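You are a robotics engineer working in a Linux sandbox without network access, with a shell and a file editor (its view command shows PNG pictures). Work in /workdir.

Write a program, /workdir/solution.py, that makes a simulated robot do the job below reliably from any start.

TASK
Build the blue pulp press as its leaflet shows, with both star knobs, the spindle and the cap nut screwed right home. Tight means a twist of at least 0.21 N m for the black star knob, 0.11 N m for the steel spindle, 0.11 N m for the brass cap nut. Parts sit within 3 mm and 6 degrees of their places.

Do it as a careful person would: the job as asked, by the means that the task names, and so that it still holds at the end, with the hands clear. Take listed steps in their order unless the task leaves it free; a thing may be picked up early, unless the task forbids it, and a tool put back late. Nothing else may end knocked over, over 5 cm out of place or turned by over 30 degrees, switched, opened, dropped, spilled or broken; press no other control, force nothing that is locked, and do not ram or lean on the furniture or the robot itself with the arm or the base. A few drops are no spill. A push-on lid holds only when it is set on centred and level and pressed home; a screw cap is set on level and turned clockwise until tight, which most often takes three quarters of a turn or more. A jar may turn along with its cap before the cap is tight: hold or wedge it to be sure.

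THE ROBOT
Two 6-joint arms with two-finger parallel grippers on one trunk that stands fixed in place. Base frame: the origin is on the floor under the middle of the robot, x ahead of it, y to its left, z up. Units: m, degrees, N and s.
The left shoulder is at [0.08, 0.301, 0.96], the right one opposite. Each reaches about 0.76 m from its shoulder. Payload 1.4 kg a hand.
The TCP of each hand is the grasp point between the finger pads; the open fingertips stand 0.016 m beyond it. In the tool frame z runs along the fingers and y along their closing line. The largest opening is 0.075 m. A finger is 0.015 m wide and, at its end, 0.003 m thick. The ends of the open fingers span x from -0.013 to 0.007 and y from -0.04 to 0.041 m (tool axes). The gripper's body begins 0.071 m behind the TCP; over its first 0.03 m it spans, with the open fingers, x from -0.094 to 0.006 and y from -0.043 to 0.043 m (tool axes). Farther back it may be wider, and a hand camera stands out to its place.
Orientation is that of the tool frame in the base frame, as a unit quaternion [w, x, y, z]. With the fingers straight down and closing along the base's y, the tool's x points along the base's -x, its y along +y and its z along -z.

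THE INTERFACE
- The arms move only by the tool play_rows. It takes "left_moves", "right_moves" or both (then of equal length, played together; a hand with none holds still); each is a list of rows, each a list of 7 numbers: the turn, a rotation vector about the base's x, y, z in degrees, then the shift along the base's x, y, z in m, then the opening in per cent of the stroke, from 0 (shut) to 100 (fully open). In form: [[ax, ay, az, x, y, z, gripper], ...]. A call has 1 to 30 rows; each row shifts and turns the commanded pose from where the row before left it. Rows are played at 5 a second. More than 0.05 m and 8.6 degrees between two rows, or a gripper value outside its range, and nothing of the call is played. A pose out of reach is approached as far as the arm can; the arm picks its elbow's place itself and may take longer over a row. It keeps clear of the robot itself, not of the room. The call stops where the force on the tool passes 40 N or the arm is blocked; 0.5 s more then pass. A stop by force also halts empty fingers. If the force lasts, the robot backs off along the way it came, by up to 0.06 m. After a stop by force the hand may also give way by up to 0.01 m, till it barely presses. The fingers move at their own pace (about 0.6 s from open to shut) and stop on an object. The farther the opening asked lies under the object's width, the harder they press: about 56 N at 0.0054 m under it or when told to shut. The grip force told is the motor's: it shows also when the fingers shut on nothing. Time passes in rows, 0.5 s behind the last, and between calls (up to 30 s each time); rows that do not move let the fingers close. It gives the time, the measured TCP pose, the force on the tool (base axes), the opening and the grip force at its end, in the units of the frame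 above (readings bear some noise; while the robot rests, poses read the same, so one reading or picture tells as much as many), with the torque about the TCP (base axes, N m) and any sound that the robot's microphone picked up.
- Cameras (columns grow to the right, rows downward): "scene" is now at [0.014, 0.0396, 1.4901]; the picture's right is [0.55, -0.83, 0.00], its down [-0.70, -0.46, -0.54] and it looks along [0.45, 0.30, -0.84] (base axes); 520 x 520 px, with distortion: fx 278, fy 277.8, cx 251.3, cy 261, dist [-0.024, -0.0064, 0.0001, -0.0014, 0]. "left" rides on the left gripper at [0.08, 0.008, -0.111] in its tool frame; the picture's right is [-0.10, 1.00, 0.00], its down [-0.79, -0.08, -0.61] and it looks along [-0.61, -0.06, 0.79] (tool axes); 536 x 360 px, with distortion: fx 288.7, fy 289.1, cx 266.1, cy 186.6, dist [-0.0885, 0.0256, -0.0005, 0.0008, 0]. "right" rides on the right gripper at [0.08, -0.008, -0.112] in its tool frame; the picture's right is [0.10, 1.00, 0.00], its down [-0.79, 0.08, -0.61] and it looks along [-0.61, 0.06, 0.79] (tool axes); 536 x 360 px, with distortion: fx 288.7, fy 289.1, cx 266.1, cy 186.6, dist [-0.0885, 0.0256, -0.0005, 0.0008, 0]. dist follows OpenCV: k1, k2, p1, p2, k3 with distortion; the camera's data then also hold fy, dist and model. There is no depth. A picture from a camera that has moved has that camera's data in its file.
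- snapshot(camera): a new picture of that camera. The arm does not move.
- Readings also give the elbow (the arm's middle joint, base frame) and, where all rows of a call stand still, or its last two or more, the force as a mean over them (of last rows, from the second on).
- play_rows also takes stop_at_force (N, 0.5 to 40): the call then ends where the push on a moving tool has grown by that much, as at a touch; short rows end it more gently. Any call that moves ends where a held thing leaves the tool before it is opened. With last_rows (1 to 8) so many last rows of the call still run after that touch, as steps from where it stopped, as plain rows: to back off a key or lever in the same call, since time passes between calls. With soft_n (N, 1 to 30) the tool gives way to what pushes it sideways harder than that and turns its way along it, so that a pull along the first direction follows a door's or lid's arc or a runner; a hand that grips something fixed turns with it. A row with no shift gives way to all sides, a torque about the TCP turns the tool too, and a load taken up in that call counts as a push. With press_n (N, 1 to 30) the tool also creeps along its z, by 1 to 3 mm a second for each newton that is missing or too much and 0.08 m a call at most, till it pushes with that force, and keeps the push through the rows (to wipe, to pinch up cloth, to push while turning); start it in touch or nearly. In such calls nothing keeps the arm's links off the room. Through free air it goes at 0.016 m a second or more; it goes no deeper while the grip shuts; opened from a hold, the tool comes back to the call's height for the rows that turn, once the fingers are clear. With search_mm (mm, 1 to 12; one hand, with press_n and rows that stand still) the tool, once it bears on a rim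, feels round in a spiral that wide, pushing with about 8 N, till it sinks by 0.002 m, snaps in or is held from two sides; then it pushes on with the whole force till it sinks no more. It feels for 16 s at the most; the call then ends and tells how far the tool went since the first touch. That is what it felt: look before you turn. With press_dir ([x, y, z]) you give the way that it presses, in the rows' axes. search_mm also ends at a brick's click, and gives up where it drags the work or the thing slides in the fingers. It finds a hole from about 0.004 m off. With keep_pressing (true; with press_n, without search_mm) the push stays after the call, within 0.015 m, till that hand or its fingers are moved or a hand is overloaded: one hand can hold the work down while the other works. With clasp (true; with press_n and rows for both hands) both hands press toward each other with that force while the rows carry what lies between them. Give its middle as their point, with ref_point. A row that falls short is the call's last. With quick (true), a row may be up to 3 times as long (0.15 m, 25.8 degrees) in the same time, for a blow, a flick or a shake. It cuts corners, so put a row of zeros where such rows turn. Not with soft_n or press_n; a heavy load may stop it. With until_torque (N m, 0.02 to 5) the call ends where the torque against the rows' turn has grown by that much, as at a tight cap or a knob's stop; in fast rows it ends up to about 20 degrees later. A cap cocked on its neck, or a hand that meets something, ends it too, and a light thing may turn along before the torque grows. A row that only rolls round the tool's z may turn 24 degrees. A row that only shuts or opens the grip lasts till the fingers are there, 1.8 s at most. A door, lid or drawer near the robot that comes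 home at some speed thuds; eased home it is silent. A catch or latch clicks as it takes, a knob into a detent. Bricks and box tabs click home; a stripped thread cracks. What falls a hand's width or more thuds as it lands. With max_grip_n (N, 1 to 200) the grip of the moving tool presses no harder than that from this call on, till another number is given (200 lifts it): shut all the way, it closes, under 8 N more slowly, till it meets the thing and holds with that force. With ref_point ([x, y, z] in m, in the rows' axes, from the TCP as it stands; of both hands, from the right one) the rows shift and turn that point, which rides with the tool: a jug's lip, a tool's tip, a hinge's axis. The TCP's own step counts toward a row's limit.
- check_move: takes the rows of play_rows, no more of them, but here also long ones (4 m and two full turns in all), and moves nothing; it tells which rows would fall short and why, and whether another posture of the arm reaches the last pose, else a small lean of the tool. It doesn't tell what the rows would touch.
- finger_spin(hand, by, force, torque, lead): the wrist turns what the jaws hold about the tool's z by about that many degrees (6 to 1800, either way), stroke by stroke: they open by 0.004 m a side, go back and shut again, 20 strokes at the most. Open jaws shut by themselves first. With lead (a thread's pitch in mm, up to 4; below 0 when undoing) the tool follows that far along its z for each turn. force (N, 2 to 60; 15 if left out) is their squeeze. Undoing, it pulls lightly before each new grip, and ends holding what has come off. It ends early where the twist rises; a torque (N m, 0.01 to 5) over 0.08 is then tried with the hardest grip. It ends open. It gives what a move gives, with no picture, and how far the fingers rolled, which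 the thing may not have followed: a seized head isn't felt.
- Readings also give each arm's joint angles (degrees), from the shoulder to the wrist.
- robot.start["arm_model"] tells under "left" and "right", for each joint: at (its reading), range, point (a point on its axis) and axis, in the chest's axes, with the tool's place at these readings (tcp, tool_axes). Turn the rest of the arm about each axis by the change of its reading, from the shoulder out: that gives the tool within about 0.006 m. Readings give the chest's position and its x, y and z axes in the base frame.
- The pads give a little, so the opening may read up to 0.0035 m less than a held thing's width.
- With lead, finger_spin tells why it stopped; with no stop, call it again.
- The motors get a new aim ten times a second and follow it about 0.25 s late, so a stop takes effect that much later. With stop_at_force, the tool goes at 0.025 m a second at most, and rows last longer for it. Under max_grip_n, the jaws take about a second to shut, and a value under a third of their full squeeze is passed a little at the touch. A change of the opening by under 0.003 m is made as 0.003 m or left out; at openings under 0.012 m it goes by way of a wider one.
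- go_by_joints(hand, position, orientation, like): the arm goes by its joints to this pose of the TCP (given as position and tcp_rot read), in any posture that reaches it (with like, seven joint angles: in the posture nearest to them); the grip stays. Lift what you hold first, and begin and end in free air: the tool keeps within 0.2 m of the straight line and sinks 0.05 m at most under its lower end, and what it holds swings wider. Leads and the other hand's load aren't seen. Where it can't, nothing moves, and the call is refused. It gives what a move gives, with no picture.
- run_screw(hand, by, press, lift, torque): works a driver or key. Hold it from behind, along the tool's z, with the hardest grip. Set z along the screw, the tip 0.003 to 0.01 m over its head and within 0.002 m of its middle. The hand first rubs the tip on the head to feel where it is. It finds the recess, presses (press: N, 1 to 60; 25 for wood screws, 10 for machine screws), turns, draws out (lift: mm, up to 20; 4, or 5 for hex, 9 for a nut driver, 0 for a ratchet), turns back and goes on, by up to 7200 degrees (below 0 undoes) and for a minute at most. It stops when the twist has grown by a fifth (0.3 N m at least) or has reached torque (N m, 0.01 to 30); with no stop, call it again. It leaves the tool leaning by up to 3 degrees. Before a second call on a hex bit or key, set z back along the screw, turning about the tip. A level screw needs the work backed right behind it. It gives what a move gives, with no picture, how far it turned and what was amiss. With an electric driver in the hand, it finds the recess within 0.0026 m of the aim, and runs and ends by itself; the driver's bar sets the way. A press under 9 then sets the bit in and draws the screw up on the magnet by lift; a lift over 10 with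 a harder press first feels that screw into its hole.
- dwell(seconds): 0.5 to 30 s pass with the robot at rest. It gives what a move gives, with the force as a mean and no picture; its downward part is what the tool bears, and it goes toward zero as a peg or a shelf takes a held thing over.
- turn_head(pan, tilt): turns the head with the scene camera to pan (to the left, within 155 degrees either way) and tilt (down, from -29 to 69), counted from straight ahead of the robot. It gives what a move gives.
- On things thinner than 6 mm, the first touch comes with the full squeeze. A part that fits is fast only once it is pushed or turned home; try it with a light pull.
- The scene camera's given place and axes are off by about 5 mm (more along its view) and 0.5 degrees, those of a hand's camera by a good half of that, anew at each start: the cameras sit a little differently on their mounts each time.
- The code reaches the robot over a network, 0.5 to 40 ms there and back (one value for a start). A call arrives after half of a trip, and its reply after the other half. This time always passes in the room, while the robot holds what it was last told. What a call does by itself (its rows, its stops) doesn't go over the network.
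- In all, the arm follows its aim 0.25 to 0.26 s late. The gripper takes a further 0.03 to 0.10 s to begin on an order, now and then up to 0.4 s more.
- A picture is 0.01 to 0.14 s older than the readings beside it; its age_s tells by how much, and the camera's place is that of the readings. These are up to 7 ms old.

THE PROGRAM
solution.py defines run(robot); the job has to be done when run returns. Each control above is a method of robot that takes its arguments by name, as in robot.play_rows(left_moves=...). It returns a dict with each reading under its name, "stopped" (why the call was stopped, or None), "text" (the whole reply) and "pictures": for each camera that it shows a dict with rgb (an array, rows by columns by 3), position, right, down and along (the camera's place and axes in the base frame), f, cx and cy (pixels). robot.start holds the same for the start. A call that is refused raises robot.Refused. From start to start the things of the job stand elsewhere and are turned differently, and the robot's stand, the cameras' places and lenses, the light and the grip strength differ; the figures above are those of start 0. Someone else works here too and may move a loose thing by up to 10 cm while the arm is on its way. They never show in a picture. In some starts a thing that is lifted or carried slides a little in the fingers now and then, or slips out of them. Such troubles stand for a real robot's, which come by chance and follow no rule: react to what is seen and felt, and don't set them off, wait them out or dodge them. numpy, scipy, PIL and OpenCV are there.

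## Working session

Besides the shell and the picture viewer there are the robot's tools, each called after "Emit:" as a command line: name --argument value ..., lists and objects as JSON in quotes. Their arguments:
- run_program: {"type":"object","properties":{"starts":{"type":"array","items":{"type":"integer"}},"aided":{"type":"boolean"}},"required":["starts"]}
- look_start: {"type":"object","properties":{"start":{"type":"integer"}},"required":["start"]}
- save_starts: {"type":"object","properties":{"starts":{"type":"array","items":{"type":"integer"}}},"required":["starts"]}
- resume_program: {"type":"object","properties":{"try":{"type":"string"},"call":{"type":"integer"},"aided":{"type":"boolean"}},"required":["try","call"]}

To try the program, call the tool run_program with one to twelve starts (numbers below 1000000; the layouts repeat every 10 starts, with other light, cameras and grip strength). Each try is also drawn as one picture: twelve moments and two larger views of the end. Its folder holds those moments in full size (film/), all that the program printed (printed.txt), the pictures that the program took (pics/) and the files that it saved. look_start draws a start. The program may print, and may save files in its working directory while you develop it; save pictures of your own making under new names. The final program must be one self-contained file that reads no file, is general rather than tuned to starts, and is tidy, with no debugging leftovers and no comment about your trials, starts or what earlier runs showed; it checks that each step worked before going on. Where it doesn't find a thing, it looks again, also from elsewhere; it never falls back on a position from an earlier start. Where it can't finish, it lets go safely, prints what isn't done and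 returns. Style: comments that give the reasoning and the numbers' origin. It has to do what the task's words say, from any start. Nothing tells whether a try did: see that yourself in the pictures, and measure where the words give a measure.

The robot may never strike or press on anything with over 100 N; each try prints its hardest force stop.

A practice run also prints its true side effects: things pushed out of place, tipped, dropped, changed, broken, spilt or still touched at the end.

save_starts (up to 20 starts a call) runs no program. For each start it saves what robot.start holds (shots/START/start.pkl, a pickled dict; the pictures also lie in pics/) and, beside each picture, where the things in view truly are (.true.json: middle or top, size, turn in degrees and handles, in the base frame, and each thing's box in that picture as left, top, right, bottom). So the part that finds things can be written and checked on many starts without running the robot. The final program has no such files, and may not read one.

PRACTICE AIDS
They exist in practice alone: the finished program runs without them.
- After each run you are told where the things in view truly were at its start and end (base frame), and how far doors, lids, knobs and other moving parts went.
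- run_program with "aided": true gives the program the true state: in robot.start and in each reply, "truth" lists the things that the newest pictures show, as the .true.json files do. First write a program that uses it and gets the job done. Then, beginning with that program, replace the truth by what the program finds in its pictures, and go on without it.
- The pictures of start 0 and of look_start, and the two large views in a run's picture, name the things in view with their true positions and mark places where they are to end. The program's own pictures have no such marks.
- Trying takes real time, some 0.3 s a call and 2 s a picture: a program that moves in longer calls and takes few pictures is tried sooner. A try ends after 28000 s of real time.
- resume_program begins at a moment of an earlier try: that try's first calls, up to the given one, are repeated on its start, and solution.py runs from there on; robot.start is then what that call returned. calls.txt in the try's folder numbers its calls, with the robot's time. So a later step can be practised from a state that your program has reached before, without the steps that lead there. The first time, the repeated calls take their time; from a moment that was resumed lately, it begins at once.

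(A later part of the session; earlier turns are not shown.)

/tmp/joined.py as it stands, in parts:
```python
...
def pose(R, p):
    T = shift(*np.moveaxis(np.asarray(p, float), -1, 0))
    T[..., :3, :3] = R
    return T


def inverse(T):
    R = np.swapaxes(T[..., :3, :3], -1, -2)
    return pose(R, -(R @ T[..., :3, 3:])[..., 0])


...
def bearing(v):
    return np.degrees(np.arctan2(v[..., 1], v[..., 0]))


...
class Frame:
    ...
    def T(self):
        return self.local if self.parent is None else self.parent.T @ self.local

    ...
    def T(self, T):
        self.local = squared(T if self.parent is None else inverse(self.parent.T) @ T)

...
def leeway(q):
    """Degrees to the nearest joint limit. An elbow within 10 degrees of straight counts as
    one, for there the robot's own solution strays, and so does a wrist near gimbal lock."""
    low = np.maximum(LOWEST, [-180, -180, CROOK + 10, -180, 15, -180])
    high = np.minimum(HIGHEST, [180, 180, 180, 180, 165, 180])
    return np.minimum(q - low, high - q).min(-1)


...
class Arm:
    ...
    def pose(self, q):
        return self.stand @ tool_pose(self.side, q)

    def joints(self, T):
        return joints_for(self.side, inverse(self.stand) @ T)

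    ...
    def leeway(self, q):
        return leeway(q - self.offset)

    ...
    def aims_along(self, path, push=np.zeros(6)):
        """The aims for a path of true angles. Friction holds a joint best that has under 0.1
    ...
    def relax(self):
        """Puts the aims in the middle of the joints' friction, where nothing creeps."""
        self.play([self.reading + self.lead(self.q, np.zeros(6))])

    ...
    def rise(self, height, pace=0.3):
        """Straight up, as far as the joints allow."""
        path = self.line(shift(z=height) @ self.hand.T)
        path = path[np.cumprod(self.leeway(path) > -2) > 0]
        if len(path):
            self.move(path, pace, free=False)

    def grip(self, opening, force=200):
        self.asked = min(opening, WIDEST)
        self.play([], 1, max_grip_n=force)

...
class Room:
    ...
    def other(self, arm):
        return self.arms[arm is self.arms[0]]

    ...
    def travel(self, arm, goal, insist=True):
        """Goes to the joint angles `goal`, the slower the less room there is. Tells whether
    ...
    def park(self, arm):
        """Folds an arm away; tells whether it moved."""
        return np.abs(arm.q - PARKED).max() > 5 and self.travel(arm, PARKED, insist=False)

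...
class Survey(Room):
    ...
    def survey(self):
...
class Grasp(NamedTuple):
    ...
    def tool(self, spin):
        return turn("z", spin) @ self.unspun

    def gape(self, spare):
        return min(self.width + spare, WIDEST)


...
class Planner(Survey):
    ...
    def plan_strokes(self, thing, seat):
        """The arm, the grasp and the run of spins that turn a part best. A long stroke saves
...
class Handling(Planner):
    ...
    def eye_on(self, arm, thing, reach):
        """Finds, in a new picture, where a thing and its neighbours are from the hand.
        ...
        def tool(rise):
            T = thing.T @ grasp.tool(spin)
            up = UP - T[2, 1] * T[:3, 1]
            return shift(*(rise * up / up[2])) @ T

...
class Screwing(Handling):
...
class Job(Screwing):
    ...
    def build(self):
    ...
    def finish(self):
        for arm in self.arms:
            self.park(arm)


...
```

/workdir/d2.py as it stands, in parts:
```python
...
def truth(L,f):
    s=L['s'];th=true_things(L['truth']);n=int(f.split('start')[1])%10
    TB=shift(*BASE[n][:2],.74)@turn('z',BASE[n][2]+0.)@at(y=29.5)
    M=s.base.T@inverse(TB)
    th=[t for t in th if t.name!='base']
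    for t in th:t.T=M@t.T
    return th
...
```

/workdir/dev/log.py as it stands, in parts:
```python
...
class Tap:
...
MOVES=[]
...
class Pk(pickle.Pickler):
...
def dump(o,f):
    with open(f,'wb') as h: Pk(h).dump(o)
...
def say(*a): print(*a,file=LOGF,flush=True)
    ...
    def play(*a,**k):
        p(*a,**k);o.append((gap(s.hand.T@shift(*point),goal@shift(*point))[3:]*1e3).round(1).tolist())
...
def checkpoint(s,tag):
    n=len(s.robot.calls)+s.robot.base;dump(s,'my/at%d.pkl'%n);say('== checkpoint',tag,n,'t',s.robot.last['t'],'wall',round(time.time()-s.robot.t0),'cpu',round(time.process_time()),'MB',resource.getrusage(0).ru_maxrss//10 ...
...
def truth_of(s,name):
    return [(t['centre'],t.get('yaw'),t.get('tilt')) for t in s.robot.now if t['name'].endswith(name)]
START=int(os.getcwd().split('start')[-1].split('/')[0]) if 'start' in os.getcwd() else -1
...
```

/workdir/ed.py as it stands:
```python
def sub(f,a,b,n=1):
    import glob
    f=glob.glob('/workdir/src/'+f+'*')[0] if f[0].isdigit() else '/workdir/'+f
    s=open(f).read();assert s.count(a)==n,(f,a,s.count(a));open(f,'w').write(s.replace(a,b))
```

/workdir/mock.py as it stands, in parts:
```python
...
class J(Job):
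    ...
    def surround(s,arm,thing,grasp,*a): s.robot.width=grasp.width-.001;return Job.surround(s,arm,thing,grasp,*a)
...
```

```bash
cd /workdir && cat src/85_screwing.py src/90_run.py dev/log.py dev/t_go.py build.py ed.py
```

```text
# ------------------------------------------------------------------------------ screwing
# The tilted hand swings round the part's axis, lets go, swings back and grips again.

LIGHT_GRIP, FIRM_GRIP = 15, 45      # N; the first slips at about 0.2 N m and so can't strip a thread
DOWNWARD = np.array([0, 0, 0, 0, 0, -2.0])      # N, to let a thread catch


class Screwing(Handling):

    def screw(self, thing, seat):
        """Runs a part down in quick, light strokes, and tightens it in slow, firm ones."""
        part = PARTS[thing.name]
        arm, grasp, spins = self.plan_strokes(thing, seat)
        self.park(self.other(arm))
        self.surround(arm, thing, grasp, spins[0] - bearing((inverse(seat.T) @ thing.T)[:3, 0]), 0.014)

        def path(spins, pitch=0):
            axis = pose(seat.T[:3, :3], thing.T[:3, 3])
            return arm.joints(axis @ shift(z=pitch * MM * (spins - spins[0]) / 360) @ grasp.tool(spins))

        bias, resisted, turned = np.zeros(6), False, 0
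        for stroke in itertools.count():
            if turned > 360 * (part.thread / part.pitch + 4):
                raise Mishap(f"the {thing.name} turns and turns")
            firm = resisted or height(thing, seat) < 0.4 * part.pitch * MM
            arc = spins[:9] if firm else spins
            arm.grip(0, FIRM_GRIP if firm else LIGHT_GRIP)
            if abs(arm.opening - part.width * MM) > 5 * MM:
                raise Mishap(f"the fingers missed the {thing.name}")
            before, Q = arm.hand.T, path(arc, part.pitch)
            resisted = arm.move(Q, 0.33 if firm else 1.2, False, 0, DOWNWARD,
                                until_torque=part.tight + 0.08 if firm else 0.12)
            angle = -wrapped(bearing((arm.hand.T @ inverse(before))[:3, 0]))
            self.note("stroke", stroke, firm, resisted, angle, gap(arm.hand.T, arm.pose(Q[-1])), arm.opening, height(thing, seat))
            drop = min(part.pitch * MM * angle / 360, max(height(thing, seat), 0))
            thing.T, turned = thing.T @ shift(z=-drop) @ turn("z", -angle), turned + max(angle, 30)
            arm.grip(grasp.gape(0.014))
            Q = path(np.linspace(spins[0] - angle, spins[0], len(arc)))
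            arm.move(Q + np.outer(np.linspace(0, 1, len(Q)), bias), 1.2, False, 1)
            bias += 0.5 * (Q[-1] - arm.q).clip(-1, 1)
            self.note("back", gap(arm.hand.T, arm.pose(Q[-1])))
            if resisted or stroke % 3 == 0:
                arm.play([], 2)
                if self.eye_on(arm, thing, 1) < 0.25:
                    raise Lost(thing, f"the {thing.name} is no longer on its thread")
                self.note("high", gap(seat.T, thing.T))
            if firm and resisted and height(thing, seat) < 1.5 * MM:
                break
            ready = arm.pose(path(spins[:1])[0])
            if np.abs(gap(arm.hand.T, ready) / FAIR).max() > 2.2:
                arm.trim(ready, FAIR * [1, 1, 2, 1.6, 1.6, 0.6], PINCH, 4)
        arm.rise(0.045)
        self.check_seat([arm], thing, seat, 0)


# ------------------------------------------------------------------------------- the job

class Job(Screwing):

    def __init__(self, robot):
        super().__init__(robot)
        self.placed, self.started, self.missing, self.carry = [], [], [], None

    def build(self):
        hosts = {"base": self.base}
        for name, part in PARTS.items():
            # Of two like parts, each goes to the rod on its own side.
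            alike = sorted(self.named(name), key=lambda t: t.T[:3, 3] @ self.base.T[:3, 0])
            if self.lacking(name):
                raise Mishap(f"a {name} is nowhere to be seen")
            for thing, place in zip(alike, part.seats):
                self.mount(thing, Frame(place, hosts[part.host]))
                self.placed.append(name)
                hosts[name] = thing

    def mount(self, thing, seat):
        """Gets one part to its seat, starting afresh after each mishap."""
        trouble, self.setbacks = None, 0
        for _ in range(12):
            try:
                if trouble:
                    self.recover(seat)
                    trouble = None
                if self.advance(thing, seat):
                    return
            except Mishap as mishap:
                trouble, self.setbacks = mishap, self.setbacks + 1
                print(f"{mishap}; trying again".capitalize())
                self.note("mishap", mishap)
                if isinstance(mishap, Lost) and mishap.thing not in self.missing:
                    self.missing.append(mishap.thing)
        raise Mishap(f"the {thing.name} could not be fitted")

    def advance(self, thing, seat):
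        """One carry, and the screwing if it was the last. Tells whether the part is home."""
        if thing not in self.started:
            self.carry = self.plan(thing, seat)
            if self.carry is None:
                raise Mishap(f"no hand gets at the {thing.name}")
            self.park(self.other(self.carry.arm))
            self.take(thing, self.carry)
            if self.carry.stop is not None:
                self.set_down(self.carry)
                return False
            self.insert(self.carry, seat)
            self.started.append(thing)
        if PARTS[thing.name].thread:
            self.screw(thing, seat)
        return True

    def recover(self, seat):
        """Frees the hands, and looks for whatever is not where it was thought to be."""
        for arm in self.arms:
            thing, rise = arm.held, 0.04
            if thing and arm.opening < 0.5 * self.carry.grasp.width:
                thing.attach(None)
                arm.held = None
                self.missing += [thing] * (thing not in self.missing)
            elif thing and norm(gap(thing.T, seat.T)[3:5]) < 0.02:
                rise = max(PARTS[thing.name].entry * MM + 0.02 - height(thing, seat), 0.01)
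            if not arm.held and arm.asked == 0:
                arm.grip(arm.opening + 0.012)
            if self.clearance(arm, arm.q[None], arm.riders())[0] < ROOMY - MM:
                arm.rise(rise)
        for arm in self.arms:
            if arm.held:
                self.park(self.other(arm))
                self.check_hold(arm)
                aside = self.plan(arm.held, seat, self.carry)
                if aside is None:
                    raise Mishap(f"there is no room to put the {arm.held.name} down")
                self.set_down(aside)
        while self.missing:
            thing = self.missing[0]
            self.find_again(thing)
            self.started = [t for t in self.started if t is not thing]
            self.missing.pop(0)

    def finish(self):
        for arm in self.arms:
            self.park(arm)


def run(robot):
    job = Job(robot)
    try:
        job.survey()
        job.build()
    except (Mishap, robot.Refused) as trouble:
        print(f"Gave up: {trouble}")
    job.finish()
import pickle, time, traceback, re, resource
np.set_printoptions(suppress=True,precision=2,linewidth=170)
class Tap:
    def __init__(s,robot):
        s.r=robot;s.start=robot.start;s.Refused=robot.Refused;s.calls=[];s.truth={};s.last=robot.start;s.t0=time.time();s.note(robot.start)
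    def note(s,r):
        T=r.get('truth') or []
        s.now=T
        for t in T: s.truth[(t['name'],tuple(np.round(t['centre'],3)))]=t
    def __getattr__(s,n):
        if n.startswith('__'): raise AttributeError(n)
        f=getattr(s.r,n)
        def g(**k):
            r=f(**k);s.note(r)
            if 't' in r and 'left_position' in r:s.last=r
            s.calls.append((n,k,{a:b for a,b in r.items() if a not in('pictures',)}))
            odd=[l for l in r.get('text','').split('\n') if re.search('sound|heard|thud|crack|click',l)]
            if r.get('stopped') or odd: say('   !',n,r.get('stopped'),odd,r.get('sound'),[(r.get(a+'_moment'),r.get(a+'_ft_force')) for a in SIDES if a+'_moves' in k])
            return r
        return g
    def __reduce__(s): return (dict,())
MOVES=[]
_move=Arm.move
def move(self,corners,pace=1.0,free=True,*a,**k):
    q0=self.q.copy();r=_move(self,corners,pace,free,*a,**k)
    MOVES.append(dict(arm=self.name,q0=q0,goal=np.array(corners[-1]),q=self.q.copy(),aim=self.aim.copy(),read=self.reading.copy(),way=self.way.copy(),free=free,held=self.held and self.held.name,rest=k.get('rest',3),pace=pace));return r
Arm.move=move
def _gs(s): return {k:v for k,v in s.__dict__.items() if k!='slope'}
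def _ss(s,d): s.__dict__.update(d);s.slope=slopes(s.rgb)
View.__getstate__=_gs;View.__setstate__=_ss
class Pk(pickle.Pickler):
    def persistent_id(s,o):
        if isinstance(o,Shape):
            for k,v in SHAPES.items():
                if v is o:return 'S'+k
        if o is TRUNK:return 'T'
        if isinstance(o,Tap):return 'R'
    def reducer_override(s,o):
        if isinstance(o,type) and o.__name__ in globals() and globals()[o.__name__] is o and o.__module__==Shape.__module__: return (eval,("__import__('builtins').SOL['%s']"%o.__name__,))
        return NotImplemented
import builtins;builtins.SOL=globals()
def dump(o,f):
    with open(f,'wb') as h: Pk(h).dump(o)
LOGF=open('dev.txt','w')
def say(*a): print(*a,file=LOGF,flush=True)
import os
os.makedirs('my',exist_ok=True)
def overlay(v,subjects,things,sc=2,gamma=0.8):
    im=cv2.resize((255*(v.rgb/255.)**gamma).astype(np.uint8),None,fx=sc,fy=sc,interpolation=cv2.INTER_CUBIC)
    for t in subjects:
        P,uv,n,sh=v.edges(t,things)
        if not len(P):continue
        d,w=v.match(uv,n,2)
        for p,ok in zip(uv,(abs(d)<1)&(w>0.1)):
            x,y=((p+.5)*sc-.5).round().astype(int);im[y:y+2,x:x+2]=(0,255,0) if ok else (255,0,0)
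    return im
NOTE=[0]
def fmt(x):
    if isinstance(x,np.ndarray) and x.shape==(6,): return str((x*[1,1,1,1e3,1e3,1e3]).round(1))
    if isinstance(x,(float,np.floating)): return '%.4f'%x if abs(x)<.1 else '%.2f'%x
    if isinstance(x,(tuple,list)): return ' '.join(map(fmt,x))
    return str(x)
def note(s,kind,*a):
    if a and (isinstance(a[0],View) or isinstance(a[0],list) and isinstance(a[0][0],View)):
        V=a[0] if isinstance(a[0],list) else [a[0]];S=a[1] if isinstance(a[1],list) else [a[1]];NOTE[0]+=1
        for i,v in enumerate(V): cv2.imwrite('my/%03d_%d.jpg'%(NOTE[0],i),overlay(v,S,s.things)[:,:,::-1])
        dump(dict(kind=kind,views=V,subjects=S,things=s.things,truth=s.robot.now,arms=s.arms),'my/%03d.pkl'%NOTE[0])
        a=('#%d'%NOTE[0],)+a[2:]
        if S[-1].parent in [x.hand for x in s.arms] and S[-1].name in PARTS: a+=('inhand',(carried(S[-1].local,[0,0,PARTS[S[-1].name].pinch*MM])*1e3).round(1),np.degrees(np.arctan2(-S[-1].local[0,2],-S[-1].local[2,2])).round(1))
    say('[%d]'%(len(s.robot.calls)+s.robot.base),kind,fmt(a))
Room.note=note
Tap.base=0
_trim=Arm.trim
def trim(s,goal,slack,point=np.zeros(3),*aa,**k):
    o=[];p=s.play
    def play(*a,**k):
        p(*a,**k);o.append((gap(s.hand.T@shift(*point),goal@shift(*point))[3:]*1e3).round(1).tolist())
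    o.append((gap(s.hand.T@shift(*point),goal@shift(*point))[3:]*1e3).round(1).tolist())
    s.play=play
    try: r=_trim(s,goal,slack,point,*aa,**k)
    finally: del s.play
    say('   trim',str(o[:-1]).replace(' ','').replace('],[',' '),'rot',gap(s.hand.T,goal)[:3].round(1));return r
Arm.trim=trim
def checkpoint(s,tag):
    n=len(s.robot.calls)+s.robot.base;dump(s,'my/at%d.pkl'%n);say('== checkpoint',tag,n,'t',s.robot.last['t'],'wall',round(time.time()-s.robot.t0),'cpu',round(time.process_time()),'MB',resource.getrusage(0).ru_maxrss//1000)
class Up(pickle.Unpickler):
    def persistent_load(s,k): return SHAPES[k[1:]] if k[0]=='S' else TRUNK if k=='T' else s.R
def restore(R,f):
    u=Up(open(f,'rb'));u.R=R;R.base=int(f.split('/at')[1][:-4]);return u.load()
def truth_of(s,name):
    return [(t['centre'],t.get('yaw'),t.get('tilt')) for t in s.robot.now if t['name'].endswith(name)]
START=int(os.getcwd().split('start')[-1].split('/')[0]) if 'start' in os.getcwd() else -1
say('start',START,os.getcwd())
def true_pose(s,name):
    """truth of the newest pictures, in the program's frame"""
    T=list(s.robot.truth.values());b=[t for t in T if t['name'].endswith('base')][-1];t=[t for t in T if t['name'].endswith(name)][-1]
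    TB=shift(*b['centre'][:2],.74)@turn('z',b['yaw']+0.)@at(y=29.5);c=np.array(t['centre'])
    P=shift(*c)@turn('z',t.get('yaw',0)+0.)@turn('y',-t['tilt'])@at(z=-43)
    return s.base.T@inverse(TB)@P
_mount=Job.mount
def mount(s,thing,seat):
    _mount(s,thing,seat);say('   truth',truth_of(s,thing.name));checkpoint(s,thing.name)
Job.mount=mount
class Done(Exception):pass
def stress(s,thing,seat,levels):
    arm,grasp,spins=s.plan_strokes(thing,seat)
    s.surround(arm,thing,grasp,spins[0]-bearing((inverse(seat.T)@thing.T)[:3,0]),0.014)
    axis=pose(seat.T[:3,:3],thing.T[:3,3]);arm.grip(0,56);T0=arm.hand.T;k=arm.name
    for a in levels:
        q=arm.joints(axis@grasp.tool(spins[0]-a));arm.play(arm.aims_along([q]),3);r=s.robot.last
        say('   stress',a,'turned',round(-bearing((arm.hand.T@inverse(T0))[:3,0]),1),'M',r[k+'_moment'],'F',r[k+'_ft_force'],'lag',(q-arm.q).round(1),'w',arm.opening)
    arm.relax();arm.grip(grasp.gape(.014));s.eye_on(arm,thing,1);say('   truth',truth_of(s,thing.name),truth_of(s,'base'));arm.rise(.045)
_screw=Screwing.screw
def screw(s,thing,seat):
    _screw(s,thing,seat);say('   truth',truth_of(s,thing.name))
    if thing.name=='knob' and s.placed.count('knob')==1:
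        stress(s,thing,seat,np.arange(1,17,1.5));raise Done()
Screwing.screw=screw
def run(robot):
    R=Tap(robot)
    try:
        s=Job(R);V=s.survey()
        dump(dict(s=s,V=V,truth=list(R.truth.values()),moves=MOVES),'log.pkl')
        T=true_pose(s,'spindle');s.things=[t for t in s.things if t.name!='spindle'];C={}
        for name,p in [('spindle',carried(T,[0,0,.043]))]+[(t.name,t.T[:3,3]) for t in s.things if t.name in('nut','wheel')]:
            C[name]=[]
            for i in range(2):C[name].append(s.glance(np.r_[p[:2],s.table],0.055,C[name]))
        s.things.append(Thing('spindle',SHAPES['spindle'],T));s.stake_out()
        dump(dict(s=s,C=C),'close.pkl');checkpoint(s,'survey')
        if START%10 in(2,6,8,9): s.build()
    except Done:pass
    except Exception: say(traceback.format_exc())
"""build.py [dev file ...]: joins src/ (and dev files) into solution.py"""
import glob,sys,os
def source(): return ''.join(open(f).read() for f in sorted(glob.glob('/workdir/src/*.py')))
if __name__=='__main__':
    s=source()+''.join('\n\n'+open(f).read() for f in sys.argv[1:])
    compile(s,'solution.py','exec');open('/workdir/solution.py','w').write(s);print(len(s.split('\n')),'lines')
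def sub(f,a,b,n=1):
    import glob
    f=glob.glob('/workdir/src/'+f+'*')[0] if f[0].isdigit() else '/workdir/'+f
    s=open(f).read();assert s.count(a)==n,(f,a,s.count(a));open(f,'w').write(s.replace(a,b))
```

```bash
cd /workdir && cat > e.py <<'EOF'
from ed import sub
sub('80','''        hovers = arm.joints(np.array([tool(clear + more) for more in (0.03, 0.02, 0.01, 0)]))
        self.travel(arm, hovers[np.minimum(arm.leeway(hovers), 3).argmax()])
''','''        rises = np.arange(clear + 0.03, 0.019, -0.01)
        hovers = arm.joints(np.array([tool(rise) for rise in rises]))
        highest = np.minimum(arm.leeway(hovers), 3).argmax()
        clear = min(clear, rises[highest])
        self.travel(arm, hovers[highest])
''')
EOF
python3 e.py
cat > dev/t_go.py <<'EOF'
class Done(Exception):pass
def stress(s,thing,seat,levels):
    arm,grasp,spins=s.plan_strokes(thing,seat)
    s.park(s.other(arm))
    s.surround(arm,thing,grasp,spins[0]-bearing((inverse(seat.T)@thing.T)[:3,0]),0.014)
    axis=pose(seat.T[:3,:3],thing.T[:3,3]);arm.grip(0,56);T0=arm.hand.T;k=arm.name
    for a in levels:
        q=arm.joints(axis@grasp.tool(spins[0]-a));arm.play(arm.aims_along([q]),3);r=s.robot.last
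        say('   stress',a,'turned',round(-bearing((arm.hand.T@inverse(T0))[:3,0]),1),'M',r[k+'_moment'],'F',r[k+'_ft_force'],'lag',(q-arm.q).round(1),'w',arm.opening)
    arm.relax();arm.grip(grasp.gape(.014));s.eye_on(arm,thing,1);say('   truth',truth_of(s,thing.name),truth_of(s,'base'));arm.rise(.045)
_screw=Screwing.screw
def screw(s,thing,seat):
    _screw(s,thing,seat);say('   truth',truth_of(s,thing.name))
    if thing.name=='knob' and s.placed.count('knob')==1 and START%10 in (2,9):
        stress(s,thing,seat,np.arange(1,17,1.5));raise Done()
Screwing.screw=screw
def run(robot):
    R=Tap(robot);s=None
    try:
        s=Job(R);V=s.survey()
        dump(dict(s=s,V=V,truth=list(R.truth.values()),moves=MOVES),'log.pkl');checkpoint(s,'survey')
        say([(t.name,t.T[:3,3].round(3).tolist()) for t in s.things])
        s.build()
    except Done:pass
    except Exception: say(traceback.format_exc())
    try: s.finish()
    except Exception: say(traceback.format_exc())
    dump(dict(moves=MOVES,calls=R.calls),'calls.pkl')
EOF
python3 build.py dev/log.py dev/t_go.py; timeout 550 python3 mock.py 4 2>&1 | tail -15
```

```text
2334 lines
layout 4
pla cup 0.89 0 40 60.0 90.0 True | pla dish 0.88 0 25 52.5 52.5 True | pla disc 0.47 1 20 142.5 97.5 True | pla basket 0.89 0 35 45.0 82.5 True | pla ram 0.99 0 35 75.0 15.0 True | pla pillar 0.95 1 45 45.0 127.5 True | pla pillar 1.0 1 30 37.5 112.5 True | pla yoke 0.86 1 45 0.0 180.0 True | pla knob 0.84 1 45 0.0 157.5 True | str knob 0.48 0 55 127.5 135.0 | pla knob 0.92 1 35 22.5 157.5 True | str knob 0.48 1 45 180.0 135.0 | sta 0.28 0.43 0.6 | pla spindle 0.85 1 180 210.0 202.5 False | pla spindle 0.56 1 60 7.5 337.5 True | str spindle 0.38 1 60 7.5 127.5 | pla wheel 0.98 1 35 22.5 262.5 True | pla nut 0.87 1 35 75.0 262.5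 True | str nut 0.48 1 60 330.0 127.5 |   t 1865 calls 822 pics 171 cpu 27
```

Emit:
run_program --starts '[30,31,32,33,34,35,36,37,38,39]' --aided true

```text
start 30: the program ran to its end; ended at 4339 s after 2214 calls; force stops 3, the hardest at 40 N; side effects: pp base was pushed out of place; picture: runs/020_start30/film.png
truly, at the start (base frame, m): white drip cup middle [0.15, 0.497, 0.756], turned 153.0 degrees; steel juice dish middle [0.208, 0.415, 0.751], turned -49.0 degrees; white drain disc middle [0.268, 0.284, 0.747], turned -45.0 degrees; steel press basket middle [0.422, 0.522, 0.77], turned -129.0 degrees; wooden ram middle [0.294, 0.58, 0.77], turned 126.0 degrees; steel pillar middle [0.435, 0.216, 0.78], turned 61.0 degrees; steel pillar middle [0.475, 0.473, 0.78], turned -34.0 degrees; blue yoke middle [0.39, 0.174, 0.751], turned 125.0 degrees; red hand wheel middle [0.521, 0.064, 0.752], turned -29.0 degrees; black star knob middle [0.639, 0.194, 0.75], turned 64.0 degrees; black star knob middle [0.547, 0.185, 0.75], turned -79.0 degrees; steel spindle middle [0.571, 0.36, 0.755], turned 88.0 degrees; brass cap nut middle [0.647, 0.305, 0.75], turned 17.0 degrees; yellow bottle middle [0.102, 0.611, 0.78], turned -44.0 degrees; orange bottle middle [0.051, 0.56, 0.78], turned -58.0 degrees; pink bottle middle [0.153, 0.662, 0.78], turned -30.0 degrees
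truly, at the end (base frame, m): white drip cup middle [0.421, 0.311, 0.768], turned 102.0 degrees; steel juice dish middle [0.476, 0.348, 0.803], turned -55.0 degrees; white drain disc middle [0.487, 0.356, 0.803], turned 69.0 degrees; steel press basket middle [0.487, 0.357, 0.826], turned -133.0 degrees; wooden ram middle [0.474, 0.575, 0.771], turned -124.0 degrees; steel pillar middle [0.529, 0.294, 0.842], turned 71.0 degrees; steel pillar middle [0.445, 0.418, 0.842], turned -5.0 degrees; blue yoke middle [0.488, 0.357, 0.893], turned 124.0 degrees; red hand wheel middle [0.521, 0.064, 0.752], turned -29.0 degrees; black star knob middle [0.53, 0.294, 0.912], turned 102.0 degrees; black star knob middle [0.446, 0.418, 0.91], turned 166.0 degrees; steel spindle middle [0.488, 0.357, 0.926], turned -127.0 degrees; brass cap nut middle [0.647, 0.305, 0.75], turned 17.0 degrees; blue press base middle [0.464, 0.339, 0.828], turned -56.0 degrees
The fingers missed the cup; trying again
The fingers missed the cup; trying again
The fingers missed the cup; trying again
The fingers missed the cup; trying again
The fingers missed the cup; trying again
The fingers missed the cup; trying again
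The left arm stopped in row 1 (left hand): the held thing left the tool; the commanded pose is now the measured one; trying again
The dish sits askew; trying again
The dish sits askew; trying again
The knob turns and turns; trying again
The knob turns and turns; trying again
The spindle is not where it was; trying again
The spindle is not seen in its place; trying again
The spindle is not where it was; trying again
The left arm stopped in row 5 (left hand): the force on the tool passed its limit at 40 n (the readings are from after the stop); the commanded pose is now the measured one; trying again
The left arm stopped in row 16 (left hand): the force on the tool passed its limit at 40 n (the readings are from after the stop); the commanded pose is now the measured one; trying again
The left arm stopped in row 7 (left hand): the force on the tool passed its limit at 40 n (the readings are from after the stop); the commanded pose is now the measured one; trying again
No hand gets at the spindle; trying again
No hand gets at the spindle; trying again
No hand gets at the spindle; trying again
No hand gets at the spindle; trying again
No hand gets at the spindle; trying again

start 31: the program ran to its end; ended at 3087 s after 1588 calls; force stops 0; side effects: none; picture: runs/020_start31/film.png
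truly, at the start (base frame, m): white drip cup middle [0.524, 0.176, 0.756], turned -126.0 degrees; steel juice dish middle [0.348, 0.139, 0.751], turned -38.0 degrees; white drain disc middle [0.341, -0.029, 0.747], turned -80.0 degrees; steel press basket middle [0.488, 0.05, 0.77], turned -118.0 degrees; wooden ram middle [0.61, 0.119, 0.77], turned 91.0 degrees; steel pillar middle [0.632, -0.111, 0.78], turned 50.0 degrees; blue yoke middle [0.32, -0.203, 0.751], turned 100.0 degrees; red hand wheel middle [0.376, -0.469, 0.752], turned -169.0 degrees; black star knob middle [0.388, -0.346, 0.75], turned -22.0 degrees; steel spindle middle [0.615, -0.276, 0.755], turned 53.0 degrees; green bottle middle [0.346, 0.324, 0.78], turned -110.0 degrees; purple bottle middle [0.418, 0.324, 0.78], turned -96.0 degrees; brown carton right bottom flap middle [0.368, 0.45, 0.744], turned to -0.0 degrees (shut 90.0, open 0.0); brown carton back bottom flap middle [0.364, 0.48, 0.751], turned to 0.0 degrees (shut 90.0, open 0.0); orange bottle middle [0.382, 0.26, 0.78], turned -103.0 degrees; yellow bottle middle [0.454, 0.26, 0.78], turned -89.0 degrees
truly, at the end (base frame, m): white drip cup middle [0.428, -0.119, 0.768], turned -164.0 degrees; steel juice dish middle [0.495, -0.12, 0.803], turned -88.0 degrees; steel press basket middle [0.508, -0.12, 0.826], turned -74.0 degrees; wooden ram middle [0.509, -0.119, 0.84], turned 53.0 degrees; steel pillar middle [0.51, -0.045, 0.842], turned 147.0 degrees; steel pillar middle [0.51, -0.196, 0.842], turned 53.0 degrees; blue yoke middle [0.51, -0.12, 0.893], turned 90.0 degrees; red hand wheel middle [0.376, -0.469, 0.752], turned -169.0 degrees; black star knob middle [0.51, -0.045, 0.911], turned -101.0 degrees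; black star knob middle [0.51, -0.195, 0.91], turned -86.0 degrees; steel spindle middle [0.51, -0.12, 0.926], turned 98.0 degrees; brass cap nut middle [0.52, -0.344, 0.75], turned -54.0 degrees; green bottle middle [0.346, 0.324, 0.78], turned -110.0 degrees; orange bottle middle [0.382, 0.26, 0.78], turned -103.0 degrees; purple bottle middle [0.418, 0.324, 0.78], turned -96.0 degrees; yellow bottle middle [0.454, 0.26, 0.78], turned -89.0 degrees
truly, parts that move: brown carton right bottom flap turns from 90 (shut) to 0 (open) degrees: -0 at the start, -0 to -0 on the way, -0 at the end; brown carton back bottom flap turns from 90 (shut) to 0 (open) degrees: 0 at the start, 0 to 0 on the way, 0 at the end
The dish won't go in; trying again
The pillar won't go in; trying again
The pillar won't go in; trying again
The pillar won't go in; trying again
The spindle is not seen in its place; trying again
The spindle is not where it was; trying again
The spindle is not where it was; trying again
The spindle is not where it was; trying again
The spindle is not where it was; trying again
The spindle is not where it was; trying again
No hand gets at the spindle; trying again
No hand gets at the spindle; trying again
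No hand gets at the spindle; trying again
No hand gets at the spindle; trying again
No hand gets at the spindle; trying again

start 32: the program ran to its end; ended at 2075 s after 1206 calls; force stops 1, the hardest at 40 N; side effects: pp knob1 on the floor; picture: runs/020_start32/film.png
truly, at the start (base frame, m): white drip cup middle [0.532, 0.23, 0.756], turned 104.0 degrees; steel juice dish middle [0.408, 0.15, 0.751], turned -176.0 degrees; white drain disc middle [0.369, -0.002, 0.747], turned 88.0 degrees; steel press basket middle [0.513, 0.135, 0.77], turned -82.0 degrees; wooden ram middle [0.627, 0.131, 0.77], turned 153.0 degrees; steel pillar middle [0.614, -0.318, 0.78], turned -168.0 degrees; blue yoke middle [0.395, -0.187, 0.751], turned -83.0 degrees; red hand wheel middle [0.423, -0.383, 0.752], turned 37.0 degrees; black star knob middle [0.476, -0.293, 0.75], turned 96.0 degrees; black star knob middle [0.537, -0.294, 0.75], turned -72.0 degrees; steel spindle middle [0.74, -0.087, 0.754], turned 140.0 degrees; brass cap nut middle [0.61, -0.364, 0.75], turned 51.0 degrees; green bottle middle [0.396, 0.374, 0.78], turned -110.0 degrees; orange bottle middle [0.432, 0.31, 0.78], turned -103.0 degrees; purple bottle middle [0.468, 0.374, 0.78], turned -96.0 degrees; brown carton back bottom flap middle [0.414, 0.53, 0.751], turned to 0.0 degrees (shut 90.0, open 0.0)
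truly, at the end (base frame, m): white drip cup middle [0.477, -0.069, 0.768], turned 74.0 degrees; steel juice dish middle [0.545, -0.07, 0.803], turned -88.0 degrees; steel press basket middle [0.558, -0.069, 0.826], turned -133.0 degrees; wooden ram middle [0.557, -0.069, 0.84], turned 155.0 degrees; steel pillar middle [0.56, -0.145, 0.842], turned -19.0 degrees; steel pillar middle [0.559, 0.005, 0.842], turned -108.0 degrees; blue yoke middle [0.559, -0.07, 0.893], turned -90.0 degrees; red hand wheel middle [0.423, -0.383, 0.752], turned 37.0 degrees; black star knob middle [0.559, 0.005, 0.917], turned 34.0 degrees; steel spindle middle [0.74, -0.087, 0.754], turned 140.0 degrees; brass cap nut middle [0.61, -0.364, 0.75], turned 51.0 degrees; green bottle middle [0.396, 0.374, 0.78], turned -110.0 degrees; orange bottle middle [0.432, 0.31, 0.78], turned -103.0 degrees; purple bottle middle [0.468, 0.374, 0.78], turned -96.0 degrees; yellow bottle middle [0.504, 0.31, 0.78], turned -89.0 degrees
truly, parts that move: brown carton back bottom flap turns from 90 (shut) to 0 (open) degrees: 0 at the start, 0 to 0 on the way, 0 at the end
The cup is not where it was; trying again
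The fingers missed the knob; trying again
The knob is not where it was; trying again
The knob is nowhere to be seen; trying again
The knob is nowhere to be seen; trying again
The left arm stopped in row 5 (right hand): the force on the tool passed its limit at 40 n (the readings are from after the stop); the commanded pose is now the measured one; trying again
The knob is nowhere to be seen; trying again
The knob is nowhere to be seen; trying again
The knob is not where it was; trying again
The right arm stopped in row 3 (right hand): the arm was blocked; the commanded pose is now the measured one; trying again
The right arm stopped in row 13 (right hand): the held thing left the tool; the commanded pose is now the measured one; trying again
The knob is nowhere to be seen; trying again

start 33: the program ran to its end; ended at 2000 s after 1009 calls; force stops 0; side effects: none; picture: runs/020_start33/film.png
truly, at the start (base frame, m): white drip cup middle [0.509, 0.188, 0.756], turned -80.0 degrees; steel juice dish middle [0.394, 0.116, 0.751], turned -161.0 degrees; white drain disc middle [0.34, -0.103, 0.747], turned -6.0 degrees; steel press basket middle [0.524, 0.086, 0.77], turned -90.0 degrees; wooden ram middle [0.626, 0.243, 0.77], turned -139.0 degrees; steel pillar middle [0.349, -0.176, 0.78], turned -95.0 degrees; steel pillar middle [0.61, -0.304, 0.78], turned 170.0 degrees; blue yoke middle [0.353, -0.386, 0.751], turned -87.0 degrees; red hand wheel middle [0.661, -0.38, 0.752], turned -15.0 degrees; black star knob middle [0.412, -0.342, 0.75], turned -84.0 degrees; black star knob middle [0.497, -0.388, 0.75], turned -163.0 degrees; steel spindle middle [0.522, -0.238, 0.762], turned 27.0 degrees; brass cap nut middle [0.48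, -0.458, 0.75], turned -127.0 degrees; green bottle middle [0.346, 0.374, 0.78], turned -110.0 degrees; orange bottle middle [0.382, 0.31, 0.78], turned -103.0 degrees; purple bottle middle [0.418, 0.374, 0.78], turned -96.0 degrees
truly, at the end (base frame, m): white drip cup middle [0.429, -0.069, 0.768], turned -81.0 degrees; steel juice dish middle [0.497, -0.07, 0.803], turned -89.0 degrees; steel press basket middle [0.51, -0.069, 0.826], turned -24.0 degrees; wooden ram middle [0.511, -0.07, 0.84], turned 151.0 degrees; steel pillar middle [0.511, 0.005, 0.842], turned -35.0 degrees; steel pillar middle [0.51, -0.144, 0.842], turned -169.0 degrees; blue yoke middle [0.51, -0.069, 0.893], turned 90.0 degrees; red hand wheel middle [0.661, -0.38, 0.752], turned -15.0 degrees; black star knob middle [0.511, 0.005, 0.91], turned 10.0 degrees; black star knob middle [0.51, -0.145, 0.91], turned -70.0 degrees; steel spindle middle [0.522, -0.238, 0.762], turned 27.0 degrees; brass cap nut middle [0.48, -0.458, 0.75], turned -127.0 degrees; green bottle middle [0.346, 0.374, 0.78], turned -110.0 degrees; orange bottle middle [0.382, 0.31, 0.78], turned -103.0 degrees; purple bottle middle [0.418, 0.374, 0.78], turned -96.0 degrees; yellow bottle middle [0.454, 0.31, 0.78], turned -89.0 degrees
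The fingers missed the knob; trying again
No hand gets at the spindle; trying again
No hand gets at the spindle; trying again
No hand gets at the spindle; trying again
No hand gets at the spindle; trying again
No hand gets at the spindle; trying again
No hand gets at the spindle; trying again
No hand gets at the spindle; trying again
No hand gets at the spindle; trying again
No hand gets at the spindle; trying again
No hand gets at the spindle; trying again
No hand gets at the spindle; trying again
No hand gets at the spindle; trying again

start 34: the program ran to its end; ended at 2158 s after 1143 calls; force stops 1, the hardest at 40 N; side effects: none; picture: runs/020_start34/film.png
truly, at the start (base frame, m): white drip cup middle [0.674, 0.211, 0.756], turned 176.0 degrees; steel juice dish middle [0.354, 0.253, 0.751], turned -7.0 degrees; white drain disc middle [0.393, 0.135, 0.747], turned -108.0 degrees; steel press basket middle [0.499, 0.167, 0.77], turned -115.0 degrees; wooden ram middle [0.623, 0.124, 0.77], turned -59.0 degrees; steel pillar middle [0.375, -0.267, 0.78], turned -172.0 degrees; steel pillar middle [0.54, -0.283, 0.78], turned 89.0 degrees; blue yoke middle [0.353, -0.122, 0.751], turned -93.0 degrees; red hand wheel middle [0.378, -0.354, 0.752], turned 112.0 degrees; black star knob middle [0.467, -0.241, 0.75], turned -179.0 degrees; black star knob middle [0.573, -0.385, 0.75], turned -144.0 degrees; steel spindle middle [0.628, -0.234, 0.755], turned 86.0 degrees; brass cap nut middle [0.634, -0.331, 0.75], turned -14.0 degrees; green bottle middle [0.346, 0.424, 0.78], turned -110.0 degrees; orange bottle middle [0.382, 0.36, 0.78], turned -103.0 degrees; purple bottle middle [0.418, 0.424, 0.78], turned -96.0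 degrees
truly, at the end (base frame, m): white drip cup middle [0.428, -0.02, 0.768], turned -154.0 degrees; steel juice dish middle [0.495, -0.02, 0.803], turned -93.0 degrees; steel press basket middle [0.509, -0.02, 0.826], turned -55.0 degrees; wooden ram middle [0.509, -0.02, 0.84], turned -75.0 degrees; steel pillar middle [0.51, 0.055, 0.842], turned -111.0 degrees; steel pillar middle [0.51, -0.094, 0.842], turned 157.0 degrees; blue yoke middle [0.51, -0.02, 0.893], turned -91.0 degrees; red hand wheel middle [0.378, -0.354, 0.752], turned 112.0 degrees; black star knob middle [0.51, 0.055, 0.911], turned -60.0 degrees; black star knob middle [0.573, -0.385, 0.75], turned -144.0 degrees; steel spindle middle [0.628, -0.234, 0.755], turned 86.0 degrees; brass cap nut middle [0.634, -0.331, 0.75], turned -14.0 degrees; green bottle middle [0.346, 0.424, 0.78], turned -110.0 degrees; orange bottle middle [0.382, 0.36, 0.78], turned -103.0 degrees; purple bottle middle [0.418, 0.424, 0.78], turned -96.0 degrees; yellow bottle middle [0.454, 0.36, 0.78], turned -89.0 degrees
The dish won't go in; trying again
The fingers missed the knob; trying again
The fingers missed the knob; trying again
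The fingers missed the knob; trying again
The fingers missed the knob; trying again
The fingers missed the knob; trying again
The fingers missed the knob; trying again
The fingers missed the knob; trying again
The knob is not where it was; trying again
The knob is nowhere to be seen; trying again
The right arm stopped in row 3 (right hand): the force on the tool passed its limit at 40 n (the readings are from after the stop); the commanded pose is now the measured one; trying again
The knob is nowhere to be seen; trying again
The knob is nowhere to be seen; trying again

start 35: the program ran to its end; ended at 860 s after 504 calls; force stops 0; side effects: none; picture: runs/020_start35/film.png
truly, at the start (base frame, m): white drip cup middle [0.451, 0.283, 0.756], turned 4.0 degrees; steel juice dish middle [0.402, 0.171, 0.751], turned 62.0 degrees; white drain disc middle [0.33, 0.027, 0.747], turned -89.0 degrees; steel press basket middle [0.582, 0.152, 0.77], turned -3.0 degrees; wooden ram middle [0.608, 0.273, 0.77], turned -44.0 degrees; steel pillar middle [0.402, -0.148, 0.78], turned -43.0 degrees; steel pillar middle [0.627, -0.054, 0.78], turned -95.0 degrees; blue yoke middle [0.335, -0.122, 0.751], turned -83.0 degrees; red hand wheel middle [0.369, -0.343, 0.752], turned -61.0 degrees; black star knob middle [0.458, -0.258, 0.75], turned 3.0 degrees; black star knob middle [0.53, -0.29, 0.75], turned 30.0 degrees; steel spindle middle [0.63, -0.213, 0.755], turned -85.0 degrees; brass cap nut middle [0.538, -0.375, 0.75], turned 37.0 degrees; green bottle middle [0.346, 0.424, 0.78], turned -110.0 degrees; orange bottle middle [0.382, 0.36, 0.78], turned -103.0 degrees; purple bottle middle [0.418, 0.424, 0.78], turned -96.0 degrees
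truly, at the end (base frame, m): white drip cup middle [0.428, -0.019, 0.768], turned -81.0 degrees; steel juice dish middle [0.495, -0.02, 0.803], turned -88.0 degrees; steel press basket middle [0.51, -0.02, 0.826], turned 35.0 degrees; wooden ram middle [0.509, -0.021, 0.84], turned -90.0 degrees; steel pillar middle [0.509, -0.095, 0.842], turned 10.0 degrees; steel pillar middle [0.51, 0.056, 0.842], turned -89.0 degrees; blue yoke middle [0.51, -0.021, 0.893], turned -90.0 degrees; red hand wheel middle [0.369, -0.343, 0.752], turned -61.0 degrees; black star knob middle [0.441, -0.371, 0.75], turned -1.0 degrees; black star knob middle [0.53, -0.29, 0.75], turned 30.0 degrees; steel spindle middle [0.63, -0.213, 0.755], turned -85.0 degrees; brass cap nut middle [0.538, -0.375, 0.75], turned 37.0 degrees; orange bottle middle [0.382, 0.36, 0.78], turned -103.0 degrees; green bottle middle [0.346, 0.424, 0.78], turned -110.0 degrees; purple bottle middle [0.418, 0.424, 0.78], turned -96.0 degrees; yellow bottle middle [0.454, 0.36, 0.78], turned -89.0 degrees
The cup is not where it was; trying again
The right arm stopped in row 7 (right hand): the held thing left the tool; the commanded pose is now the measured one; trying again
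The knob is not seen in the hand; trying again
The knob is not seen in the hand; trying again
The knob is not seen in the hand; trying again
The knob is not seen in the hand; trying again
The knob is not seen in the hand; trying again
The knob is not seen in the hand; trying again
The knob is not seen in the hand; trying again
The knob is not seen in the hand; trying again
The knob is not seen in the hand; trying again
The knob is not seen in the hand; trying again
The knob is not seen in the hand; trying again

start 36: the program ran to its end; ended at 3029 s after 1794 calls; force stops 0; side effects: none; picture: runs/020_start36/film.png
truly, at the start (base frame, m): white drip cup middle [0.401, 0.273, 0.756], turned -165.0 degrees; steel juice dish middle [0.397, 0.395, 0.751], turned 168.0 degrees; white drain disc middle [0.327, 0.187, 0.747], turned -89.0 degrees; steel press basket middle [0.511, 0.287, 0.77], turned -93.0 degrees; wooden ram middle [0.535, 0.427, 0.77], turned -176.0 degrees; steel pillar middle [0.647, 0.128, 0.78], turned -80.0 degrees; steel pillar middle [0.346, -0.144, 0.78], turned -25.0 degrees; blue yoke middle [0.346, 0.008, 0.751], turned -92.0 degrees; red hand wheel middle [0.6, -0.221, 0.752], turned -80.0 degrees; black star knob middle [0.403, -0.233, 0.75], turned 136.0 degrees; black star knob middle [0.566, -0.134, 0.75], turned -120.0 degrees; steel spindle middle [0.635, -0.06, 0.755], turned 172.0 degrees; brass cap nut middle [0.642, -0.129, 0.75], turned 169.0 degrees; blue press base middle [0.481, 0.13, 0.828], turned -90.0 degrees; wooden parts holder middle [0.463, -0.041, 0.763], turned -81.0 degrees; orange bottle middle [0.382, 0.51, 0.78], turned -103.0 degrees
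truly, at the end (base frame, m): white drip cup middle [0.427, 0.13, 0.768], turned -105.0 degrees; steel juice dish middle [0.496, 0.131, 0.803], turned -92.0 degrees; steel press basket middle [0.511, 0.13, 0.826], turned -107.0 degrees; wooden ram middle [0.511, 0.13, 0.84], turned 132.0 degrees; steel pillar middle [0.51, 0.205, 0.842], turned -64.0 degrees; steel pillar middle [0.509, 0.055, 0.842], turned 23.0 degrees; blue yoke middle [0.509, 0.13, 0.893], turned -90.0 degrees; red hand wheel middle [0.6, -0.221, 0.752], turned -80.0 degrees; black star knob middle [0.51, 0.055, 0.912], turned -85.0 degrees; black star knob middle [0.51, 0.205, 0.91], turned 171.0 degrees; steel spindle middle [0.507, 0.13, 0.913], turned 98.0 degrees; brass cap nut middle [0.642, -0.129, 0.75], turned 169.0 degrees; orange bottle middle [0.382, 0.51, 0.78], turned -103.0 degrees
The pillar won't go in; trying again
The pillar won't go in; trying again
The fingers missed the knob; trying again
The knob turns and turns; trying again
The spindle is not seen in its place; trying again
The spindle is not where it was; trying again
No hand gets at the spindle; trying again
No hand gets at the spindle; trying again
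No hand gets at the spindle; trying again
No hand gets at the spindle; trying again
No hand gets at the spindle; trying again
No hand gets at the spindle; trying again
No hand gets at the spindle; trying again
No hand gets at the spindle; trying again
No hand gets at the spindle; trying again

start 37: the program ran to its end; ended at 1906 s after 964 calls; force stops 1, the hardest at 40 N; side effects: none; picture: runs/020_start37/film.png
truly, at the start (base frame, m): white drip cup middle [0.656, 0.257, 0.756], turned 130.0 degrees; steel juice dish middle [0.338, 0.242, 0.751], turned -132.0 degrees; white drain disc middle [0.345, 0.086, 0.747], turned -115.0 degrees; steel press basket middle [0.476, 0.185, 0.77], turned -167.0 degrees; wooden ram middle [0.512, 0.308, 0.77], turned 81.0 degrees; steel pillar middle [0.503, -0.17, 0.78], turned 39.0 degrees; steel pillar middle [0.597, 0.052, 0.78], turned -100.0 degrees; blue yoke middle [0.329, -0.063, 0.751], turned -91.0 degrees; red hand wheel middle [0.364, -0.28, 0.752], turned -97.0 degrees; black star knob middle [0.468, -0.343, 0.75], turned -132.0 degrees; black star knob middle [0.488, -0.278, 0.75], turned -18.0 degrees; steel spindle middle [0.608, -0.123, 0.755], turned -104.0 degrees; brass cap nut middle [0.485, -0.216, 0.75], turned 117.0 degrees; blue press base middle [0.481, 0.03, 0.828], turned -90.0 degrees; orange bottle middle [0.382, 0.41, 0.78], turned -103.0 degrees; yellow bottle middle [0.454, 0.41, 0.78], turned -89.0 degrees
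truly, at the end (base frame, m): white drip cup middle [0.476, 0.075, 0.768], turned 104.0 degrees; steel juice dish middle [0.538, 0.048, 0.803], turned -117.0 degrees; steel press basket middle [0.552, 0.041, 0.826], turned -176.0 degrees; wooden ram middle [0.551, 0.041, 0.84], turned -11.0 degrees; steel pillar middle [0.519, -0.026, 0.842], turned 82.0 degrees; steel pillar middle [0.582, 0.11, 0.842], turned -89.0 degrees; blue yoke middle [0.55, 0.042, 0.893], turned -115.0 degrees; red hand wheel middle [0.364, -0.28, 0.752], turned -97.0 degrees; black star knob middle [0.468, -0.343, 0.75], turned -132.0 degrees; black star knob middle [0.582, 0.11, 0.913], turned -149.0 degrees; steel spindle middle [0.608, -0.123, 0.755], turned -104.0 degrees; brass cap nut middle [0.485, -0.216, 0.75], turned 117.0 degrees; orange bottle middle [0.382, 0.41, 0.78], turned -103.0 degrees; green bottle middle [0.346, 0.474, 0.78], turned -110.0 degrees; yellow bottle middle [0.45, 0.419, 0.78], turned -93.0 degrees; purple bottle middle [0.418, 0.474, 0.78], turned -96.0 degrees
The fingers missed the knob; trying again
The fingers missed the knob; trying again
The fingers missed the knob; trying again
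The knob is not where it was; trying again
The knob is nowhere to be seen; trying again
The knob is nowhere to be seen; trying again
The knob is nowhere to be seen; trying again
The knob is nowhere to be seen; trying again
The knob is nowhere to be seen; trying again
The knob is nowhere to be seen; trying again
The knob is nowhere to be seen; trying again
The left arm stopped in row 3 (left hand): the force on the tool passed its limit at 40 n (the readings are from after the stop); the commanded pose is now the measured one; trying again

start 38: the program ran to its end; ended at 2073 s after 1060 calls; force stops 0; side effects: none; picture: runs/020_start38/film.png
truly, at the start (base frame, m): white drip cup middle [0.582, 0.022, 0.756], turned 13.0 degrees; steel juice dish middle [0.399, 0.115, 0.751], turned 80.0 degrees; white drain disc middle [0.388, 0.001, 0.747], turned -82.0 degrees; steel press basket middle [0.538, 0.128, 0.77], turned 45.0 degrees; wooden ram middle [0.691, 0.187, 0.77], turned -34.0 degrees; steel pillar middle [0.418, -0.176, 0.78], turned -103.0 degrees; steel pillar middle [0.355, -0.125, 0.78], turned 2.0 degrees; blue yoke middle [0.358, -0.315, 0.751], turned 83.0 degrees; red hand wheel middle [0.464, -0.47, 0.752], turned -127.0 degrees; black star knob middle [0.483, -0.368, 0.75], turned -20.0 degrees; black star knob middle [0.447, -0.289, 0.75], turned 84.0 degrees; steel spindle middle [0.661, -0.271, 0.755], turned -5.0 degrees; brass cap nut middle [0.62, -0.405, 0.75], turned -128.0 degrees; green bottle middle [0.396, 0.324, 0.78], turned -110.0 degrees; brown carton back bottom flap middle [0.414, 0.48, 0.751], turned to 0.0 degrees (shut 90.0, open 0.0); purple bottle middle [0.468, 0.324, 0.78], turned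 -96.0 degrees
truly, at the end (base frame, m): white drip cup middle [0.478, -0.12, 0.768], turned 13.0 degrees; steel juice dish middle [0.546, -0.12, 0.803], turned -92.0 degrees; steel press basket middle [0.56, -0.12, 0.826], turned -8.0 degrees; wooden ram middle [0.561, -0.121, 0.84], turned -81.0 degrees; steel pillar middle [0.559, -0.195, 0.842], turned -66.0 degrees; steel pillar middle [0.559, -0.045, 0.842], turned 39.0 degrees; blue yoke middle [0.56, -0.12, 0.893], turned 90.0 degrees; red hand wheel middle [0.464, -0.47, 0.752], turned -127.0 degrees; black star knob middle [0.559, -0.195, 0.91], turned 135.0 degrees; black star knob middle [0.56, -0.045, 0.91], turned 160.0 degrees; steel spindle middle [0.661, -0.271, 0.755], turned -5.0 degrees; brass cap nut middle [0.62, -0.405, 0.75], turned -128.0 degrees; green bottle middle [0.396, 0.324, 0.78], turned -110.0 degrees; orange bottle middle [0.432, 0.26, 0.78], turned -103.0 degrees
truly, parts that move: brown carton back bottom flap turns from 90 (shut) to 0 (open) degrees: 0 at the start, 0 to 0 on the way, 0 at the end
The dish won't go in; trying again
The fingers missed the knob; trying again
No hand gets at the spindle; trying again
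No hand gets at the spindle; trying again
No hand gets at the spindle; trying again
No hand gets at the spindle; trying again
No hand gets at the spindle; trying again
No hand gets at the spindle; trying again
No hand gets at the spindle; trying again
No hand gets at the spindle; trying again
No hand gets at the spindle; trying again
No hand gets at the spindle; trying again
No hand gets at the spindle; trying again
No hand gets at the spindle; trying again

start 39: the program ran to its end; ended at 1784 s after 901 calls; force stops 0; side effects: none; picture: runs/020_start39/film.png
truly, at the start (base frame, m): white drip cup middle [0.505, 0.437, 0.756], turned -136.0 degrees; steel juice dish middle [0.265, 0.357, 0.751], turned -67.0 degrees; white drain disc middle [0.307, 0.243, 0.747], turned -42.0 degrees; steel press basket middle [0.378, 0.435, 0.77], turned -45.0 degrees; wooden ram middle [0.34, 0.568, 0.77], turned -36.0 degrees; steel pillar middle [0.444, 0.048, 0.78], turned 75.0 degrees; steel pillar middle [0.328, 0.172, 0.78], turned -39.0 degrees; blue yoke middle [0.443, 0.13, 0.751], turned -41.0 degrees; red hand wheel middle [0.783, 0.227, 0.752], turned -94.0 degrees; black star knob middle [0.688, 0.064, 0.75], turned 40.0 degrees; black star knob middle [0.658, 0.298, 0.75], turned -43.0 degrees; steel spindle middle [0.551, 0.193, 0.754], turned -105.0 degrees; brass cap nut middle [0.617, 0.108, 0.75], turned -79.0 degrees; blue press base middle [0.46, 0.29, 0.828], turned -45.0 degrees; pink bottle middle [0.224, 0.591, 0.78], turned -30.0 degrees; green bottle middle [0.051, 0.509, 0.78], turned -65.0 degrees
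truly, at the end (base frame, m): white drip cup middle [0.423, 0.253, 0.768], turned -38.0 degrees; steel juice dish middle [0.47, 0.301, 0.803], turned -47.0 degrees; steel press basket middle [0.48, 0.311, 0.826], turned -53.0 degrees; wooden ram middle [0.48, 0.312, 0.84], turned -59.0 degrees; steel pillar middle [0.534, 0.258, 0.842], turned 120.0 degrees; steel pillar middle [0.428, 0.365, 0.842], turned -8.0 degrees; blue yoke middle [0.481, 0.311, 0.893], turned -45.0 degrees; red hand wheel middle [0.783, 0.227, 0.752], turned -94.0 degrees; black star knob middle [0.534, 0.258, 0.91], turned -28.0 degrees; black star knob middle [0.428, 0.364, 0.911], turned 110.0 degrees; steel spindle middle [0.551, 0.193, 0.754], turned -105.0 degrees; brass cap nut middle [0.617, 0.108, 0.75], turned -79.0 degrees; orange bottle middle [0.122, 0.489, 0.78], turned -58.0 degrees; yellow bottle middle [0.173, 0.54, 0.78], turned -44.0 degrees; green bottle middle [0.051, 0.509, 0.78], turned -65.0 degrees; blue press base middle [0.46, 0.29, 0.828], turned -45.0 degrees
The pillar won't go in; trying again
```

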